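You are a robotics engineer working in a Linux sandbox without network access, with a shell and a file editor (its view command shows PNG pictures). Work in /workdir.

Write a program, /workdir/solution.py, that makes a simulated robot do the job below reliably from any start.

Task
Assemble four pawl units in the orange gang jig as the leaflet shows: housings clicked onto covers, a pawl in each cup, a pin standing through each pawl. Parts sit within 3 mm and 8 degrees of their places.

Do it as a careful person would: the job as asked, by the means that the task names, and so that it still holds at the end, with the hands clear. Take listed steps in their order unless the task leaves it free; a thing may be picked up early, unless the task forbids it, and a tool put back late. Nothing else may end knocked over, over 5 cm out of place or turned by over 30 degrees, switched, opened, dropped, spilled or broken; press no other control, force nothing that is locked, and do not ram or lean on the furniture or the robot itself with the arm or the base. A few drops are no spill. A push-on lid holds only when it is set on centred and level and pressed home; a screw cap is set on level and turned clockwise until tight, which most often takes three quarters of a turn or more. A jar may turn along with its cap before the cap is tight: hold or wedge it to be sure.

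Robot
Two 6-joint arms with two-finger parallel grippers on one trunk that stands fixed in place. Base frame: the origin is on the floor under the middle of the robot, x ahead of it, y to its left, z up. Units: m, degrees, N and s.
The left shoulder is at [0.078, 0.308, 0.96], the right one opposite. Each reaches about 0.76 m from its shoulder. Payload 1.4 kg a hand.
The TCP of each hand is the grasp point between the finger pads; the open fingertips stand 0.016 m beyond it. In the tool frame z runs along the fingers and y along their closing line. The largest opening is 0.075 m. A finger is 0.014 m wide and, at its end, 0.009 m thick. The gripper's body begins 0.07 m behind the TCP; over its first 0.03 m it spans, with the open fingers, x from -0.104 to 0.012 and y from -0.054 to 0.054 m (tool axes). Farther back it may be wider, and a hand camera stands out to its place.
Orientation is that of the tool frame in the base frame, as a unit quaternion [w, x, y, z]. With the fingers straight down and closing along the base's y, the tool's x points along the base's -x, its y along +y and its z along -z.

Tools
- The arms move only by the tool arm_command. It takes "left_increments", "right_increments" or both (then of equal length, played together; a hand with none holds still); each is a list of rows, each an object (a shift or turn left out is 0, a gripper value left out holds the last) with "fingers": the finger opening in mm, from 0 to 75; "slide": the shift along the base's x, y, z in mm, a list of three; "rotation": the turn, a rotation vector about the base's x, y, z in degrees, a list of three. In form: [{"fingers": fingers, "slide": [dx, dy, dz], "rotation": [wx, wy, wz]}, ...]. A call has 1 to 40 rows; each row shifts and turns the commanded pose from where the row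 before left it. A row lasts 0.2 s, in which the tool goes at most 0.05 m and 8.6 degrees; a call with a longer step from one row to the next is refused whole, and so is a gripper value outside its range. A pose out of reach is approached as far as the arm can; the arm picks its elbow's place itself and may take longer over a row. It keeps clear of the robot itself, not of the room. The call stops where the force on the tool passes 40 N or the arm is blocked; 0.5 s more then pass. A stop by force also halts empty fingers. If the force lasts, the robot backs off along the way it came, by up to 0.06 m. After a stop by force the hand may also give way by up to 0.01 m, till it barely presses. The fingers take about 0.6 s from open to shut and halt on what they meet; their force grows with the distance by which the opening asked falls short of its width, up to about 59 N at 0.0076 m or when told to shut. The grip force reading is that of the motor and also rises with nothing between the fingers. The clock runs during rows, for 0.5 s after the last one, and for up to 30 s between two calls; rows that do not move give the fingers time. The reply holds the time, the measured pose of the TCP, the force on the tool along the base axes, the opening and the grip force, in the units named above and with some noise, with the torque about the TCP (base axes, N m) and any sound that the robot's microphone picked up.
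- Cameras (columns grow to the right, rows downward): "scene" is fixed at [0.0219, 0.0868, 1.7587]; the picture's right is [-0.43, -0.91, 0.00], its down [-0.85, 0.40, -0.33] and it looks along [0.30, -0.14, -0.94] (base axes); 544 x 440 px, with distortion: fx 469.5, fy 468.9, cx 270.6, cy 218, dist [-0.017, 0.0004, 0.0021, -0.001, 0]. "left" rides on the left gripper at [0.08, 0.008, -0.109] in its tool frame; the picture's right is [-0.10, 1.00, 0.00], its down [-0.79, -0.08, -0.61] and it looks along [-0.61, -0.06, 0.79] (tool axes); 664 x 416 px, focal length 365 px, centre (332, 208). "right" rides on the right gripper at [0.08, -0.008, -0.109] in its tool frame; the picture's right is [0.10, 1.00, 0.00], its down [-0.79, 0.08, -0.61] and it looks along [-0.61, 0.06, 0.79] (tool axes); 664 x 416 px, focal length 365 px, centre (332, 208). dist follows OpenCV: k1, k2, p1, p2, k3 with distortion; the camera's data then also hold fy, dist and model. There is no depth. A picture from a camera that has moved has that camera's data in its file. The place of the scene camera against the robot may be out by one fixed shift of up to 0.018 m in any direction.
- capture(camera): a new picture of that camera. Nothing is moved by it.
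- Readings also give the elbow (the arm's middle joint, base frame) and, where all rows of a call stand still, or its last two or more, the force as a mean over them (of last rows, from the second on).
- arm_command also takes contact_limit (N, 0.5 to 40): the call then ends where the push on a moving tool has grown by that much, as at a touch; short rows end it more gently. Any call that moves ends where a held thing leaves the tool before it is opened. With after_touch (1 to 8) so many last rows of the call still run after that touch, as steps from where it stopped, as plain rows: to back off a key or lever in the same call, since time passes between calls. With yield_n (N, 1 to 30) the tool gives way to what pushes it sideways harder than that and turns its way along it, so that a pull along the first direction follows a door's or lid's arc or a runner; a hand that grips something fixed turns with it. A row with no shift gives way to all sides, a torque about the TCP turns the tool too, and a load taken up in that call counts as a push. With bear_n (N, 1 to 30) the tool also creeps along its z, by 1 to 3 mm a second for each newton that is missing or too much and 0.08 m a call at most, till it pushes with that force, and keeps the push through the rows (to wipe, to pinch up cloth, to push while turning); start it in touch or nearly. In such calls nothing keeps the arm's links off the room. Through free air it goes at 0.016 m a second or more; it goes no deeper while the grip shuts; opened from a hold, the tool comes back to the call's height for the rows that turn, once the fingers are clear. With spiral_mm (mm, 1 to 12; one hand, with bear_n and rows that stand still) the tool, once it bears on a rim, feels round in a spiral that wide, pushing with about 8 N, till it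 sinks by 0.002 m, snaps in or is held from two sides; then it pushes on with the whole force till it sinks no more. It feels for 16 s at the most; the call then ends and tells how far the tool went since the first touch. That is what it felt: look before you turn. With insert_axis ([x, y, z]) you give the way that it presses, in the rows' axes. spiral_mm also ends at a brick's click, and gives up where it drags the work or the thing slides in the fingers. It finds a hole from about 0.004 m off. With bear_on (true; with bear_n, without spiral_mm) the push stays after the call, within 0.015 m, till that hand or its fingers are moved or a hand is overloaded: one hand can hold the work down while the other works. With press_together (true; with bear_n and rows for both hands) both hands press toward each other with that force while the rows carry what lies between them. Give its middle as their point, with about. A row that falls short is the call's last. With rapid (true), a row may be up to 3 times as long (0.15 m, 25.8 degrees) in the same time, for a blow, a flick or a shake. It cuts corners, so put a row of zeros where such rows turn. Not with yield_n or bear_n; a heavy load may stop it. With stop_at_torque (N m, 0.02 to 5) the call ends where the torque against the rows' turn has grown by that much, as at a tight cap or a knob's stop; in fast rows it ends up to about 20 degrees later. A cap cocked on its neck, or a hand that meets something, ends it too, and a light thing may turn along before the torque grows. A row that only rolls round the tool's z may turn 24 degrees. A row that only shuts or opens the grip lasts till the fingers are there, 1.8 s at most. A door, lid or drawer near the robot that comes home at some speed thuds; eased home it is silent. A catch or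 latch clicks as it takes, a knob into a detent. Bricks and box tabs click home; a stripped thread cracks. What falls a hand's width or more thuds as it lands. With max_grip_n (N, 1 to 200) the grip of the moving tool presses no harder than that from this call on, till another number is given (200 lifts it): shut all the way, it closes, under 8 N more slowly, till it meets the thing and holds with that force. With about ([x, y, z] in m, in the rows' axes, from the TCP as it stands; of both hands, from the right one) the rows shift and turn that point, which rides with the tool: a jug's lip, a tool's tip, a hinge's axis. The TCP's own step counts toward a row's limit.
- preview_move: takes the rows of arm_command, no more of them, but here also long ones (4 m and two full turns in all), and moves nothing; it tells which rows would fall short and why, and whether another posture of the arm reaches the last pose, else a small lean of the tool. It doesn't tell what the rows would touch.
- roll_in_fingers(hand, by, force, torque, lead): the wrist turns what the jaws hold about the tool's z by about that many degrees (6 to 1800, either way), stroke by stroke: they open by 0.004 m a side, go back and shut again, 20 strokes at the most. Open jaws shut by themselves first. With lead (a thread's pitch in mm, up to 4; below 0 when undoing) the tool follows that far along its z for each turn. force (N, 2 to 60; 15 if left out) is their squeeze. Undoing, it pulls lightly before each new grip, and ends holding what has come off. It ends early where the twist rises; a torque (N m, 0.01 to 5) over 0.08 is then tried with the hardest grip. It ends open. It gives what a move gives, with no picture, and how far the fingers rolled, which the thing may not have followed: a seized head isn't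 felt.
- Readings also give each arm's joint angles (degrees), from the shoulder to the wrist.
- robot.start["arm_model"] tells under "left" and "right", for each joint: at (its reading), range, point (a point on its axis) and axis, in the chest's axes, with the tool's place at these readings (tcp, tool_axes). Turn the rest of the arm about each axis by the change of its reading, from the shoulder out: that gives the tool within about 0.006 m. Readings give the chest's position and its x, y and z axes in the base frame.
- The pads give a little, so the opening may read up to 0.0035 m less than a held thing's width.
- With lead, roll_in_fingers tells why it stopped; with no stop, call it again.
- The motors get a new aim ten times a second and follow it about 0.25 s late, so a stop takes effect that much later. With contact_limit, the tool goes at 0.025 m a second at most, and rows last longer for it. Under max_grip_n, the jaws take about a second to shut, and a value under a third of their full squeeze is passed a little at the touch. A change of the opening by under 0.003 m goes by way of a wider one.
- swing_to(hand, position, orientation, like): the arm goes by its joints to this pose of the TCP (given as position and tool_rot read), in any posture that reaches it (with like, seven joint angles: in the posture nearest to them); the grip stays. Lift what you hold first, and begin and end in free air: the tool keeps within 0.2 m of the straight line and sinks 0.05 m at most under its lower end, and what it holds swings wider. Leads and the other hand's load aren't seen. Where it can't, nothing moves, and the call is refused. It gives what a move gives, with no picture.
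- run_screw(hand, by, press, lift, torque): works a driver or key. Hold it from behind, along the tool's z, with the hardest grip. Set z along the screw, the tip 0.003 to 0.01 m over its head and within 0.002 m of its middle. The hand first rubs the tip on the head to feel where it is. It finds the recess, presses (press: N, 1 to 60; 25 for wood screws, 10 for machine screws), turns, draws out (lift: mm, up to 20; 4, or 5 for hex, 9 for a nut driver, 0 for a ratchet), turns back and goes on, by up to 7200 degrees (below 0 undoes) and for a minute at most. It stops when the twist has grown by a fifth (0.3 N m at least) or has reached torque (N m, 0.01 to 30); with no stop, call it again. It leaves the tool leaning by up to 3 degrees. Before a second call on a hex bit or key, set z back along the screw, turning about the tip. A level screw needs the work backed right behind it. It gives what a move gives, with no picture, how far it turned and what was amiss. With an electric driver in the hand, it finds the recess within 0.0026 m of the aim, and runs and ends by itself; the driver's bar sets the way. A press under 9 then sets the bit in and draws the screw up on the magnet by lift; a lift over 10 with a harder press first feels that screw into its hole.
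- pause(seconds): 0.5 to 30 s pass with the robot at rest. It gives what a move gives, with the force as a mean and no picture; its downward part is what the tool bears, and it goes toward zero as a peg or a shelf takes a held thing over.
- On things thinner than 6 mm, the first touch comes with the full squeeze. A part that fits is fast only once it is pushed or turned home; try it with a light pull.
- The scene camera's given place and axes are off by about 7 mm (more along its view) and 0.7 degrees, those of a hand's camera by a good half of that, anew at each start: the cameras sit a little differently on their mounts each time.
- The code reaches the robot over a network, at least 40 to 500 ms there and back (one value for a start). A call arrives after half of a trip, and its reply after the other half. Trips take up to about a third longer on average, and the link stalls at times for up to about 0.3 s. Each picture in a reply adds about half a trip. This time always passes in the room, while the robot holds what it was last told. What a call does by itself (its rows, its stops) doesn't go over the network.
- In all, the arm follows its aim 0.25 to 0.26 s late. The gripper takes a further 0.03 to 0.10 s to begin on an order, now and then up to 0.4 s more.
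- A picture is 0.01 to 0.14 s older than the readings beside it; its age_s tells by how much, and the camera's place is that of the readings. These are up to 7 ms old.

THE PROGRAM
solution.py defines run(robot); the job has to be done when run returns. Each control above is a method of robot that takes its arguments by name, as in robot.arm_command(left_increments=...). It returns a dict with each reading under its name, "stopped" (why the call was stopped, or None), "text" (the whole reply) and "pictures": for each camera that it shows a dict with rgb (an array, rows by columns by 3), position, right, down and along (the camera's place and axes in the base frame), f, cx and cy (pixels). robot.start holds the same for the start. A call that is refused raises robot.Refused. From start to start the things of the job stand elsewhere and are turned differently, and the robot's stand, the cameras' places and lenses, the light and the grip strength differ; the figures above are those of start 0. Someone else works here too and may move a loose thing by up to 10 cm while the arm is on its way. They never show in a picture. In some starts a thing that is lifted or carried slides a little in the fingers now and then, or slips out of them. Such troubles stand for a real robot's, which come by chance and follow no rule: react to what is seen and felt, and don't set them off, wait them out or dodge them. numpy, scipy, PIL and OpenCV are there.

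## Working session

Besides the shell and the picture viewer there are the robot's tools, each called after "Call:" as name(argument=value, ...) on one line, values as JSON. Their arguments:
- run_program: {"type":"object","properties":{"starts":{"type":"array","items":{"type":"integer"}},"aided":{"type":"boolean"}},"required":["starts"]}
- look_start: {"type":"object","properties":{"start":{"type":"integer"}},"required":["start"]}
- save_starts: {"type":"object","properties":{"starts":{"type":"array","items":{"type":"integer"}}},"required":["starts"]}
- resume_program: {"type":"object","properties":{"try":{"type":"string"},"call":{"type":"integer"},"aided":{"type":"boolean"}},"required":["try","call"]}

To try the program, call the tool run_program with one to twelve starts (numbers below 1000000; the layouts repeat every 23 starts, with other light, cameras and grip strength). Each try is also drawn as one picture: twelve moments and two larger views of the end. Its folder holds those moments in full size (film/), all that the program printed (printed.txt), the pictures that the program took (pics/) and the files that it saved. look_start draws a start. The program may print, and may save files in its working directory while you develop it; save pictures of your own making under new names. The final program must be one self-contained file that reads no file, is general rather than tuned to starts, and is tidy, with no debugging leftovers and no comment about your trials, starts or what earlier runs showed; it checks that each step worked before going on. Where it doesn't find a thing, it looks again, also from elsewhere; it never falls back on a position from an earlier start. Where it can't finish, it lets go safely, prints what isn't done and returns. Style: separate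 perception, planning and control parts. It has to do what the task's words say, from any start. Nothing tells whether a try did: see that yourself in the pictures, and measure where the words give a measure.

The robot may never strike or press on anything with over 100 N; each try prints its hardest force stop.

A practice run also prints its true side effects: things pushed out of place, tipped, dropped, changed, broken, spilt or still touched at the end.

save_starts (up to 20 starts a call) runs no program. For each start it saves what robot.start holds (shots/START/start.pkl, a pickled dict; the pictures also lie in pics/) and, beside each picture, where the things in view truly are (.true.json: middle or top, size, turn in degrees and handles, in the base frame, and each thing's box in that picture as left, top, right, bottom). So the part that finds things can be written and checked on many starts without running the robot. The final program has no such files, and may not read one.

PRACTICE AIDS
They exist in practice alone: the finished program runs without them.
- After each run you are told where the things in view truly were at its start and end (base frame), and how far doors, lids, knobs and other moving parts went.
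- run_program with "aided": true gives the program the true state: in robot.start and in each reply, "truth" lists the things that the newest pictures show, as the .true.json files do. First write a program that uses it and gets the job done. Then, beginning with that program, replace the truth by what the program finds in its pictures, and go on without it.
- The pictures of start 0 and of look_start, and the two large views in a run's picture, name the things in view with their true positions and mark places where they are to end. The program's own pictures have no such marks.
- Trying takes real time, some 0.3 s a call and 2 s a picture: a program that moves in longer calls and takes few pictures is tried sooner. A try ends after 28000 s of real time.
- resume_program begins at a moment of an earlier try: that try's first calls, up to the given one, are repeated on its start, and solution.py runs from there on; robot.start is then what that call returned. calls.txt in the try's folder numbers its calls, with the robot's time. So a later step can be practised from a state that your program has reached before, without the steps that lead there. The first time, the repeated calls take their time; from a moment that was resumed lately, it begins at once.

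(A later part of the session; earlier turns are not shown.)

View /workdir/tmp/m.png

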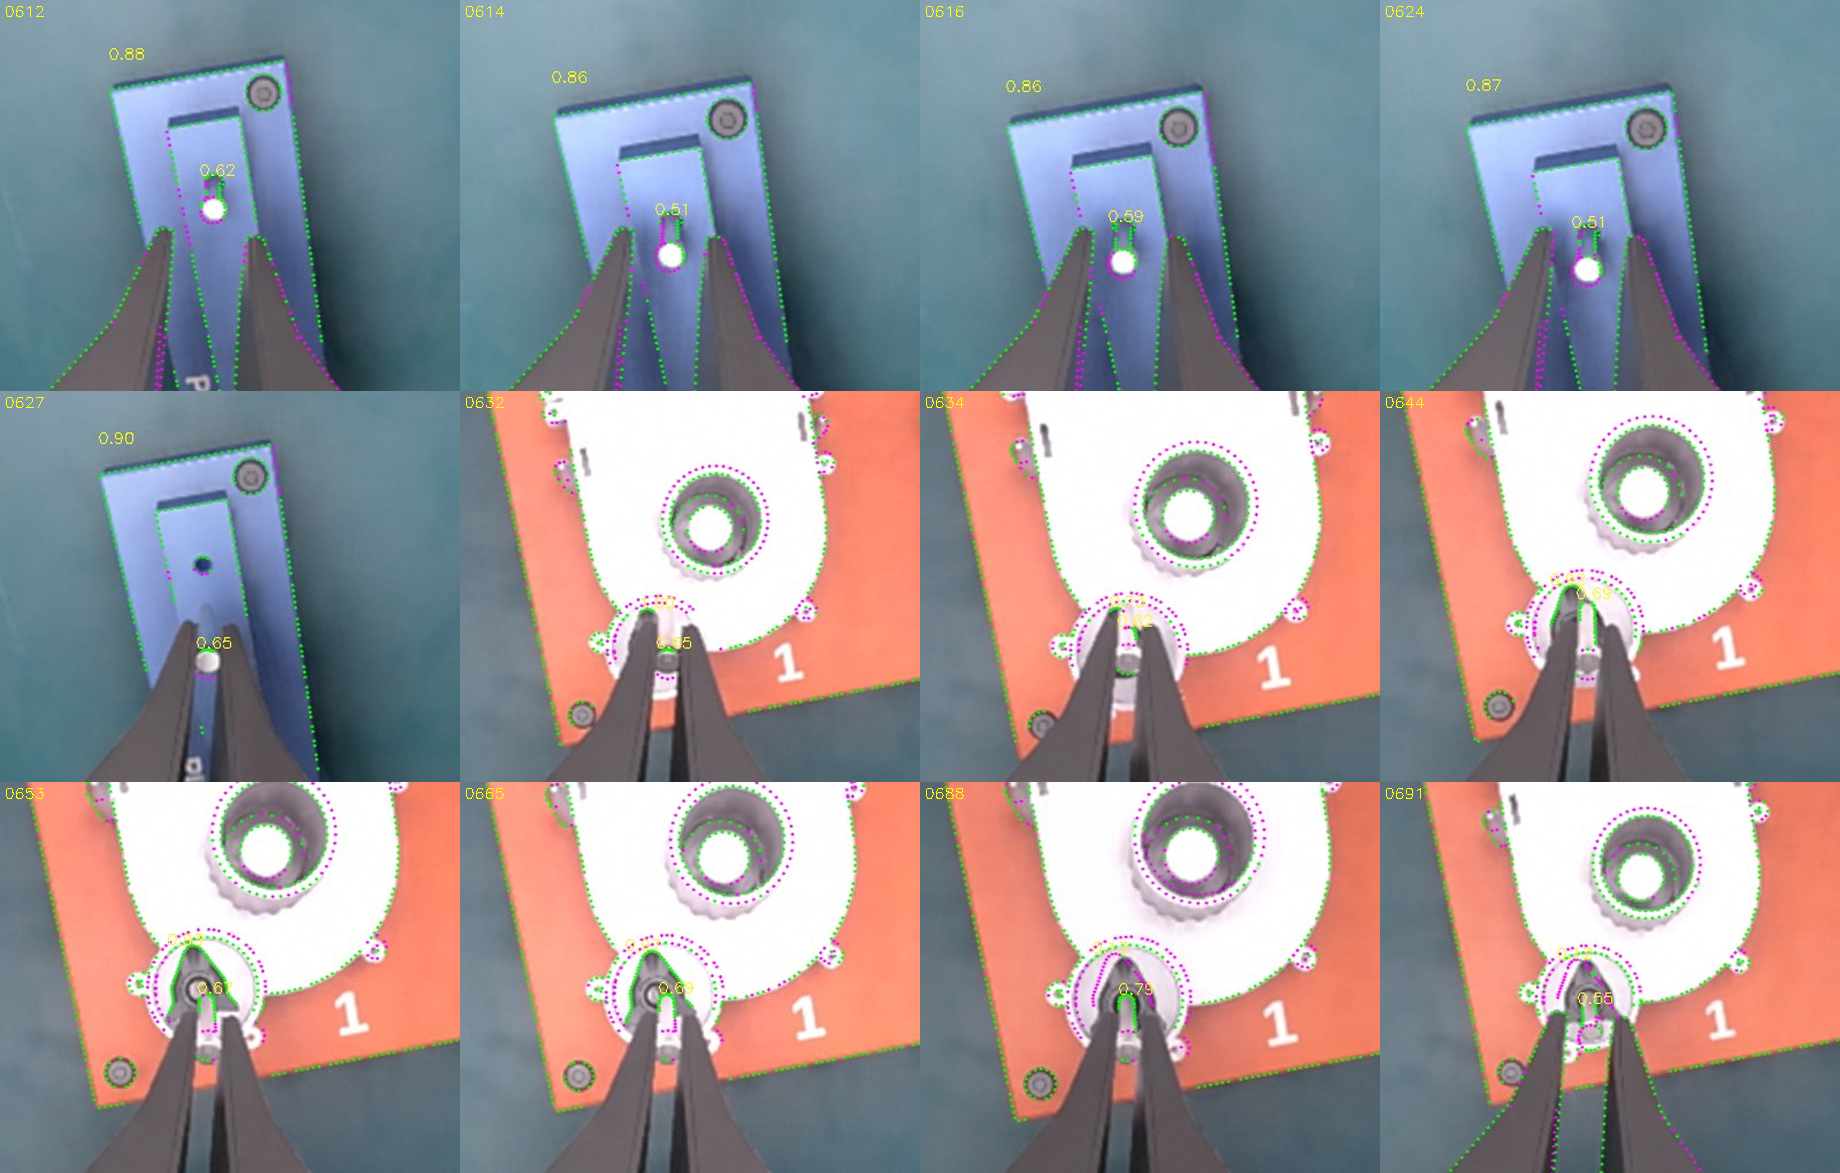

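```bash
cd /workdir && ls && wc -l src/*.py && cat src/a_head.py src/b_shape.py src/c_models.py
```

```text
__pycache__
cr.py
dev
ed.py
lg.sh
mk.sh
old
ov.sh
pics
res.sh
runs
shots
solution.py
src
start0
tmp
  122 src/a_head.py
  160 src/b_shape.py
  225 src/c_models.py
  442 src/d_track.py
  234 src/e_scene.py
   98 src/f_small.py
  324 src/g_plan.py
  137 src/h_arm.py
   70 src/i_job.py
   91 src/j_hands.py
   86 src/k_job.py
 1989 total
"""Assemble four pawl units in the orange gang jig.

The file has five parts: geometry, models, perception, planning and control.
Lengths are in millimetres. Poses are 4x4 matrices in the world frame, which is the robot's base
frame lifted to the table top. A twist is (shift, rotation vector) in the axes of its pose.
"""
import collections
import copy
import functools
import itertools

import cv2
import numpy as np
from scipy import ndimage
from scipy.spatial import ConvexHull
from scipy.spatial.transform import Rotation

DEG = np.pi / 180
AHEAD, LEFT, UP = np.eye(3)
SIDES = ("left", "right")


# ============================================================================
# Geometry
# ============================================================================

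def skew(v):
    return np.array([[0, -v[2], v[1]], [v[2], 0, -v[0]], [-v[1], v[0], 0]], float)


def unit(vectors):
    vectors = np.asarray(vectors, float)
    return vectors / np.maximum(np.linalg.norm(vectors, axis=-1, keepdims=True), 1e-12)


def turn(axis, angles):
    """Rotation matrices about a unit axis, for one angle in radians or for many."""
    k, angles = skew(axis), np.asarray(angles, float)[..., None, None]
    return np.eye(3) + np.sin(angles) * k + (1 - np.cos(angles)) * (k @ k)


def rot(vector):
    return turn(unit(vector), np.linalg.norm(vector))


def rotvec(frame):
    return Rotation.from_matrix(frame[..., :3, :3]).as_rotvec()


def orthogonal(matrix):
    u, _, vt = np.linalg.svd(matrix)
    return u @ vt


def angle_about(axis, u, v):
    """The turn about a unit axis that takes direction u to direction v."""
    return np.arctan2(np.cross(u, v) @ axis, np.sum(u * v, -1) - (u @ axis) * (v @ axis))


def pose(position=(0, 0, 0), rotation=np.eye(3)):
    result = np.zeros(np.broadcast_shapes(np.shape(position)[:-1], np.shape(rotation)[:-2]) + (4, 4))
    result[..., :3, :3], result[..., :3, 3], result[..., 3, 3] = rotation, position, 1
    return result


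def flat_pose(x, y, z, yaw=0.0):
    return pose((x, y, z), turn(UP, yaw * DEG))


def raised(frame, height):
    return pose(np.multiply.outer(height, UP)) @ frame


def inv(frame):
    back = np.swapaxes(frame[..., :3, :3], -1, -2)
    return pose(-(back @ frame[..., :3, 3:])[..., 0], back)


def apply(frame, points):
    """Carries points through one pose, or through each of many."""
    moved = np.asarray(points, float) @ np.swapaxes(frame[..., :3, :3], -1, -2)
    return moved + (frame[:3, 3] if frame.ndim == 2 else frame[..., None, :3, 3])


def from_twist(twist):
    return pose(twist[:3], rot(twist[3:]))


def to_twist(frame):
    return np.r_[frame[:3, 3], rotvec(frame)]


def adjoint(frame):
    """Carries a twist from the axes of `frame` into its parent's axes."""
    r = frame[:3, :3]
    return np.block([[r, skew(frame[:3, 3]) @ r], [np.zeros((3, 3)), r]])


def apart(first, second):
    """Distance in millimetres and angle in degrees between two poses."""
    twist = to_twist(inv(first) @ second)
    return np.linalg.norm(twist[:3]), np.linalg.norm(twist[3:]) / DEG


def yaw_of(frame):
    return np.arctan2(frame[1, 0] - frame[0, 1], frame[0, 0] + frame[1, 1]) / DEG


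def tilt_of(frame):
    return np.arccos(np.clip(frame[..., 2, 2], -1, 1)) / DEG


def spread(shift, angle):
    """Covariance of a twist from standard deviations in millimetres and degrees."""
    return np.diag(np.r_[np.broadcast_to(shift, 3), np.broadcast_to(angle, 3) * DEG] ** 2)


def grid(*axes):
    """All combinations of the given values, one to a row."""
    return np.array(list(itertools.product(*axes)), float)


# ============================================================================
# Models
# ============================================================================

def arc(x, y, radius, first, last, count):
    angles = np.linspace(first, last, count) * DEG
    return np.c_[x + radius * np.cos(angles), y + radius * np.sin(angles)]


def circle(x, y, radius, sides=24):
    return arc(x, y, radius, 0, 360, sides + 1)[:-1]


def box(x0, x1, y0, y1):
    return np.array([[x0, y0], [x1, y0], [x1, y1], [x0, y1]], float)


class Solid:
    """A counter-clockwise outline lofted from z0 to z1; a bore removes material instead.

    `rim` names the picture cue that marks its top edge, `side` the cue of its silhouette;
    `marked` limits both to so many of the outline's first sides.
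    """

    def __init__(self, outline, z0, z1, top=None, rim=None, side=None, bore=False, marked=None):
        top = outline if top is None else top
        self.low = np.c_[outline, np.full(len(outline), z0)]
        self.high = np.c_[top, np.broadcast_to(z1, len(top))]
        self.rim, self.side, self.bore, self.marked = rim, side, bore, marked

    def edges(self):
        """Yields (from, to, normal of one face, normal of the other, cue, is a rim)."""
        low, high = self.low, self.high
        low_next, high_next = np.roll(low, -1, 0), np.roll(high, -1, 0)
        faces = unit(np.cross(low_next + high_next - low - high, high + high_next - low - low_next))
        if self.bore:
            faces = -faces
        for i, face in enumerate(faces[:self.marked]):
            if self.rim or self.side:
                yield high[i], high_next[i], face, UP, self.rim or self.side, bool(self.rim)
            if self.side:
                yield low[i], low_next[i], face, -UP, self.side, False
                yield low[i], high[i], face, faces[i - 1], self.side, False

    def skin(self, spacing):
        """Points on the solid's side faces."""
        points = []
        for share in np.linspace(0, 1, int(np.ptp(np.r_[self.low, self.high][:, 2]) / spacing) + 2):
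            ring = self.low + share * (self.high - self.low)
            for start, end in zip(ring, np.roll(ring, -1, 0)):
                count = int(np.linalg.norm(end - start) / spacing) + 1
                points.append(np.linspace(start, end, count, endpoint=False))
        return np.vstack(points)


def thinned(points, spacing):
    return points[np.unique(np.round(points / spacing), axis=0, return_index=True)[1]]


class Shape:
    """A rigid model: a distance field for sight lines and clearance, and edges to find it by."""

    def __init__(self, solids, voxel, spacing, dark=False):
        self.solids, self.voxel, self.spacing, self.dark = solids, voxel, spacing, dark
        self.corners = np.vstack([ring for s in solids if not s.bore for ring in (s.low, s.high)])
        self.low = self.corners.min(0) - 2 * voxel
        self.high = self.corners.max(0) + 2 * voxel
        self.middle = (self.low + self.high) / 2
        self.radius = np.linalg.norm(self.corners - self.middle, axis=1).max()
        self.skin = thinned(np.vstack([s.skin(2 * spacing) for s in solids if not s.bore]), 2 * spacing)
        self.field = ndimage.distance_transform_edt(self._voxels() == 0, voxel).astype(np.float32)
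        self._sample_edges()

    def _voxels(self):
        voxels = np.zeros(np.ceil((self.high - self.low) / self.voxel).astype(int)[::-1] + 1, np.uint8)
        for solid in self.solids:
            z0, z1 = solid.low[0, 2], solid.high[:, 2].min()
            for k, layer in enumerate(voxels):
                share = (self.low[2] + k * self.voxel - z0) / (z1 - z0)
                if -1e-6 <= share <= 1 + solid.bore * self.voxel / (z1 - z0):
                    outline = (solid.low + share * (solid.high - solid.low) - self.low)[:, :2]
                    cells = np.round(outline / self.voxel * 16).astype(np.int32)
                    cv2.fillPoly(layer, [cells], int(not solid.bore), shift=4)
        return voxels

    def _sample_edges(self):
        rows, cues = [], []
        for solid in self.solids:
            for start, end, first, second, cue, rim in solid.edges():
                length = np.linalg.norm(end - start)
                count = max(1, round(length / self.spacing))
                for share in (np.arange(count) + 0.5) / count:
                    rows.append(np.r_[start + share * (end - start), unit(end - start),
                                      first, second, rim, length / count])
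                    cues.append(cue)
        table = np.array(rows).reshape(-1, 14)
        beside = table[:, :3] + 1.6 * self.voxel * (table[:, 6:9] * (1, 1, 0) - 0.5 * UP)
        open_air = (table[:, 12] == 0) | (self.distance(beside) > 0)
        table, self.cues = table[open_air], np.array(cues)[open_air]
        self.points, self.tangents, self.first, self.second = np.split(table[:, :12], 4, axis=1)
        self.rim, self.length = table[:, 12] > 0, table[:, 13]

    def distance(self, points):
        """Distance of points from the shape, to about half a voxel; zero inside it."""
        cells = (points - self.low) / self.voxel
        near = np.clip(cells, 0, np.array(self.field.shape[::-1]) - 1)
        x, y, z = np.moveaxis((near + 0.5).astype(int), -1, 0)
        return np.hypot(self.field[z, y, x], np.linalg.norm(cells - near, axis=-1) * self.voxel)

    def bounds(self):
        return self.low, self.high

    def lumps(self):
        """The corners of each solid."""
        return [np.r_[solid.low, solid.high] for solid in self.solids if not solid.bore]

    def blocks(self, eye, directions, far):
        """Whether rays from `eye` meet the shape before the distances `far`."""
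        with np.errstate(divide="ignore", invalid="ignore"):
            a, b = ((corner - eye) / directions for corner in self.bounds())
        reach = np.maximum(np.minimum(a, b).max(1), 0)
        leave = np.minimum(np.maximum(a, b).min(1), far)
        hit = np.zeros(len(directions), bool)
        rays = np.nonzero(leave > reach)[0]
        while len(rays):
            steps = reach[rays] + np.arange(6)[:, None] * self.voxel
            free = self.distance(eye + np.minimum(steps, leave[rays])[..., None] * directions[rays])
            hit[rays] = (free == 0).any(0)
            reach[rays] = steps[-1] + np.maximum(free[-1] - self.voxel, self.voxel)
            rays = rays[~hit[rays] & (reach[rays] < leave[rays])]
        return hit


class Jaws(Shape):
    """The hand in its tool frame. It is modelled at one opening and stretched to any other."""

    GAP = 6.0
    stretch = 0.0

    def opened(self, width):
        jaws = copy.copy(self)
        jaws.stretch = (width - self.GAP) / 2
        jaws.points, jaws.skin = jaws.stretched(self.points), jaws.stretched(self.skin)
        jaws.radius = self.radius + jaws.stretch
        return jaws

    def stretched(self, points):
        return points + np.sign(points) * LEFT * self.stretch

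    def lumps(self):
        return [self.stretched(corners) for corners in super().lumps()]

    def distance(self, points):
        side = points[..., 1:2]
        return super().distance(points - np.sign(side) * np.minimum(np.abs(side), self.stretch) * LEFT)

    def bounds(self):
        return self.low - self.stretch * LEFT, self.high + self.stretch * LEFT


# The jig and the parts share their axes when assembled: x runs to the far, wavy edge, and the
# origin of a cover or housing lies on its post's axis, level with its lowest point.
PLATE = 15.9
STATIONS = ((52, -50), (52, 50), (-52, -50), (-52, 50))
SLOTS = (-66, -22, 22, 66)
BOLT = (14, 82)
CUP = (-25.45, 16.97)
BODY_RADIUS = 29.03
LUGS = ((39.9, 32.0), (34.7, 32.0), (30.5, -32.0), (11.87, -32.0), (-23.4, -21.88))
WAVE = np.c_[[33.3, 35.8, 37.5, 38.9, 39.9, 40.6, 40.6, 40.3, 40.3, 40.9, 41.7, 43.1, 44.3, 44.0],
             [-29, -25.5, -21.4, -16.3, -10.2, -3.1, 4.1, 10.2, 16.3, 19.4, 21.9, 24.4, 27, 29]]
PAWL_FLANK = np.array([(8.9, 1.5), (7.5, 2.4), (4.2, 4.2), (1.6, 5.7), (-1.8, 5.9), (-4.3, 7.55),
                       (-5.73, 7.5), (-5.0, 3.4), (-5.7, 1.75)])
PIN_LENGTH = 25.0
# The bench top (near right corner, far left corner) from the pin rack that is bolted to it.
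BENCH = ((-300, -350), (410, 750))
# Where each part rests: covers and housings above the table, pawls and pins above the housing's origin.
SEATS = {"cover": PLATE + 1.5, "housing": PLATE + 20.8, "pawl": 8.4, "pin": 6.0}
# A point that the pads centre between them when they hold a part.
PINCHES = {"cover": (5.8, 0, 15), "housing": (0, 0, 26), "pawl": (0, 0, 7), "pin": (0, 0, PIN_LENGTH - 1)}

# Sections of a finger: z, back, front, and the inner and outer face beyond half the opening.
FINGER = ((-60, -80, 6.45, 5.1, 25), (-52.9, -72.1, 6.45, 5.1, 25),
          (-10.2, -27.9, 5.9, 0.54, 7.54), (16, -6.3, 6, 0, 2.7))


def finger_solids(sections, opening):
    for sign in (1, -1):
        rings = [box(back, front, *sorted(sign * (opening / 2 + np.array(faces))))
                 for _, back, front, *faces in sections]
        for k in range(len(rings) - 1):
            yield Solid(rings[k], sections[k][0], sections[k + 1][0], rings[k + 1],
                        side="dark" if k else None)


def hand_shape():
    palm = Solid(box(-104, 12, -29, 29), -75, -57)
    return Jaws([*finger_solids(FINGER, Jaws.GAP), palm], 0.8, 1.5, dark=True)


def jig_shape():
    solids = [Solid(box(-101.85, 101.85, -99.9, 99.9), 0, PLATE - 0.7, rim="orange")]
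    upright = functools.partial(Solid, z0=PLATE - 0.7, side="on orange")
    solids += [upright(circle(x, y, 3.8, 16), z1=PLATE + 0.8) for x, y in grid((-94, 94), (-92, 92))]
    for x, y in STATIONS:
        solids += [
            upright(circle(x, y, 12.8), z1=PLATE + 14),
            upright(box(x + 13.3, x + 20.75, y - 11.7, y + 11.7), z1=PLATE + 13.4),
            upright(circle(x - 27.67, y + 18.44, 3.08, 12), z1=PLATE + 19.7, rim="white"),
            Solid(circle(x, y, 8.58), PLATE + 14, PLATE + 29.6, side="any"),
            Solid(circle(x, y, 8.58), PLATE + 29.6, PLATE + 34.8, circle(x, y, 5.3), rim="white")]
        for guide in ((x + 21.17, y + 32.2), (x + 21.17, y - 32.2)):
            solids += [
                upright(circle(*guide, 2.41, 12), z1=PLATE + 22.4),
                Solid(circle(*guide, 2.41, 12), PLATE + 22.4, PLATE + 27.9, circle(*guide, 0.5, 12),
                      side="any")]
    return Shape(solids, 0.9, 1.5)


def bolted_strip():
    bolts = [Solid(circle(BOLT[0], y, 4, 16), 7.2, 8.6, side="dark") for y in (-BOLT[1], BOLT[1])]
    return [Solid(box(-19.87, 19.87, -87.93, 87.93), 0, 7.2, rim="blue"), *bolts]


def strip_shape():
    solids = bolted_strip() + [Solid(box(-19.3, 19.3, -87.3, 87.3), 7, 8)]
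    for y in SLOTS:
        solids += [Solid(circle(0, y, 4.5, 16), 8, 16, side="any"), Solid(circle(0, y, 1.2, 8), 16, 20)]
    return Shape(solids, 0.5, 1.5)


def rack_shape():
    solids = bolted_strip() + [Solid(box(-8, 8, -80, 80), 7.2, 16.8, rim="any")]
    solids += [Solid(circle(0, y, 2.25, 12), 8, 16.8, rim="blue", bore=True) for y in SLOTS]
    return Shape(solids, 0.5, 1.5)


def leaflet_shape():
    """The stand, with the origin in the middle of its front foot."""
    foot = Solid(np.roll(box(0, 30, -210, 210), 2, 0), 0, 1, rim="white", marked=3)
    return Shape([Solid(box(8, 193, -202, 202), 0, 267, box(92, 101, -202, 202)), foot], 4, 8)


def lug_solids(places, z0, z1, around=(0, 0)):
    for x, y in places:
        outward = unit((0, y) if x > 0 else np.subtract((x, y), around))
        heading = np.arctan2(outward[1], outward[0]) / DEG
        end = arc(x, y, 2.3, heading - 90, heading + 90, 7)
        yield Solid(np.vstack([end[0] - 3.2 * outward, end, end[-1] - 3.2 * outward]), z0, z1, rim="white")
        yield Solid(circle(x, y, 0.86, 6), z0, z1, rim="white", bore=True)


def shell_solids(z0, z1, lip_z0, lip_heights):
    """The plate that cover and housing share, and its wavy edge."""
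    heights = np.interp(WAVE[:, 1], np.linspace(-29, 29, 5), lip_heights)
    yield Solid(np.vstack([arc(0, 0, BODY_RADIUS - 1, 90, 270, 25), WAVE * (1, 0.965) - (1.5, 0)]), z0, z1)
    yield Solid(np.vstack([WAVE, WAVE[::-1] - (2, 0)]), lip_z0, np.r_[heights, heights[::-1]],
                rim="white", marked=len(WAVE) - 1)


def wall_outline(left_end, right_end):
    outer, inner = (np.vstack([[(left_end, r)], arc(0, 0, r, 90, 270, 25), [(right_end, -r)]])
                    for r in (BODY_RADIUS, BODY_RADIUS - 1.5))
    return np.vstack([outer, inner[::-1]])


def cover_shape():
    return Shape([*shell_solids(11.5, 13.7, 13.5, (15.6, 16.7, 17.0, 16.6, 17.8)),
                  Solid(wall_outline(44, 33), 11.5, 18.4, rim="white", marked=26),
                  *lug_solids((*LUGS, (-20.07, 25.07)), 15.3, 18.3),
                  Solid(circle(0, 0, 9.65), 11, 13.7, rim="white", bore=True)], 0.5, 1.2)


def housing_shape():
    return Shape([*shell_solids(0, 7.5, 0, (8.9, 8.2, 8.0, 8.25, 7.4)),
                  Solid(wall_outline(25, 25), 0, 7.95, rim="white", marked=26),
                  *lug_solids(LUGS, 0, 2.95),
                  *lug_solids(((-21.84, 30.37), (-37.4, 23.88), (-36.75, 9.05)), 0, 14.35, CUP),
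                  Solid(circle(0, 0, 11.22), 7, 34.35, rim="white"),
                  Solid(circle(*CUP, 12.25), 0, 15.3, rim="white"),
                  Solid(circle(0, 0, 9.77), 0, 34.35, rim="white", bore=True),
                  Solid(circle(*CUP, 10.81), 8.4, 15.3, rim="white", bore=True),
                  Solid(circle(*CUP, 1.3, 8), 0, 8.4, rim="white", bore=True)], 0.5, 1.2)


def pawl_shape():
    """The pawl stands on its flat side, with the broad lobe along x."""
    outline = np.vstack([[(9.57, 0)], PAWL_FLANK, [(-5.93, 0)], PAWL_FLANK[::-1] * (1, -1)])
    return Shape([Solid(outline, 0, 3.16, side="grey"),
                  Solid(circle(0, 0, 3.8, 20), 3.16, 9.52, side="grey")], 0.25, 0.7, dark=True)


def pin_shape():
    shank = circle(0, 0, 1.48, 12)
    return Shape([Solid(circle(0, 0, 0.6, 12), 0, 2.5, shank, side="any"),
                  Solid(shank, 2.5, PIN_LENGTH - 2, side="any"),
                  Solid(circle(0, 0, 2.46, 16), PIN_LENGTH - 2, PIN_LENGTH, side="white")], 0.25, 0.8)


SHAPES = {"hand": hand_shape, "jig": jig_shape, "strip": strip_shape, "rack": rack_shape,
          "leaflet": leaflet_shape, "cover": cover_shape, "housing": housing_shape,
          "pawl": pawl_shape, "pin": pin_shape}


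@functools.cache
def shape_of(kind):
    return SHAPES[kind]()


class Chain:
    """The nominal kinematics of one arm: a slewing joint, three pitch joints, yaw and roll."""

    def __init__(self, start, side):
        model = start["arm_model"][side]
        used = np.linalg.norm(model["axis"], axis=1) > 0.5
        chest = pose(1000 * np.array(start["chest position"]), orthogonal(np.transpose(start["chest axes"])))
        self.home = np.array(model["at"])[used] * DEG
        self.limits = np.array(model["range"])[used].T * DEG
        self.points = apply(chest, 1000 * np.array(model["point"])[used])
        self.axes = unit(np.array(model["axis"])[used] @ chest[:3, :3].T)
        self.tool = chest @ pose(1000 * np.array(model["tcp"]), orthogonal(np.transpose(model["tool_axes"])))
        self.wrist = self.points[4] + self.axes[4] * ((self.points[5] - self.points[4]) @ self.axes[4])

    def motions(self, joints):
        """How each link has moved from its home pose, for one posture or for many."""
        motion, result = np.eye(4), []
        for axis, point, angle in zip(self.axes, self.points, np.moveaxis(joints - self.home, -1, 0)):
            rotation = turn(axis, angle)
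            motion = motion @ pose(point - rotation @ point, rotation)
            result.append(motion)
        return result

    def forward(self, joints):
        return self.motions(joints)[-1] @ self.tool

    def screws(self, joints):
        """A point on each joint's axis, and the axis."""
        motions = self.motions(joints)
        return (np.array([apply(m, point) for m, point in zip(motions, self.points)]),
                np.array([m[:3, :3] @ axis for m, axis in zip(motions, self.axes)]))

    def inverse(self, tool):
        """The posture for one tool pose or for many; not a number where it is out of reach."""
        slew, pitch, _, _, yaw, roll = self.axes
        base, shoulder, elbow, hand = self.points[:4]
        motion = tool @ inv(self.tool)
        q1 = angle_about(slew, self.wrist - base, motion[..., :3, :3] @ self.wrist + motion[..., :3, 3] - base)
        back = turn(slew, -q1)
        motion = pose(base - back @ base, back) @ motion
        rotation = motion[..., :3, :3]
        pointing = rotation @ roll
        q5 = (np.arcsin(np.clip(pointing @ pitch, -1, 1)) - np.arcsin(roll @ pitch)) \
            * np.sign(np.cross(yaw, roll) @ pitch)
        total = angle_about(pitch, turn(yaw, q5) @ roll, pointing)
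        rest = turn(yaw, -q5) @ turn(pitch, -total) @ rotation
        q6 = angle_about(roll, yaw, rest @ yaw)
        reach = rotation @ self.wrist + motion[..., :3, 3] - turn(pitch, total) @ (self.wrist - hand) - shoulder
        upper, fore = elbow - shoulder, hand - elbow
        cosine = (np.sum(reach ** 2, -1) - upper @ upper - fore @ fore) \
            / (2 * np.linalg.norm(upper) * np.linalg.norm(fore))
        q3 = np.arccos(np.where(np.abs(cosine) <= 1, cosine, np.nan)) - angle_about(pitch, upper, fore)
        q2 = angle_about(pitch, upper + turn(pitch, q3) @ fore, reach)
        joints = self.home + np.stack([q1, q2, q3, total - q2 - q3, q5, q6], -1)
        return (joints + np.pi) % (2 * np.pi) - np.pi

    def posture(self, tool):
        """The posture for one tool pose, with the model's rounding errors worked out."""
        return self.inverse(tool @ inv(self.forward(self.inverse(tool))) @ tool)

    def slack(self, joints):
        """Degrees from the nearest joint limit or the stretched elbow; negative if unreachable."""
        gaps = np.minimum(joints - self.limits[0], self.limits[1] - joints) / DEG
        gaps[..., 2] = (gaps[..., 2] - 8) / 2
        return np.nan_to_num(gaps.min(-1), nan=-90)

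    def loads(self, joints):
        """The torque that the links' weight puts on each joint, roughly, in newton metres."""
        points, axes = self.screws(joints)
        masses = ((1, (points[1] + points[2]) / 2, 1.2), (2, (points[2] + points[3]) / 2, 1.0),
                  (3, points[4], 0.45), (4, points[5], 0.4),
                  (5, apply(self.forward(joints), (-40, 0, -90)), 0.7))
        return sum((np.arange(6) <= link) * (np.cross(centre - points, -0.00981 * mass * UP) * axes).sum(1)
                   for link, centre, mass in masses)
```

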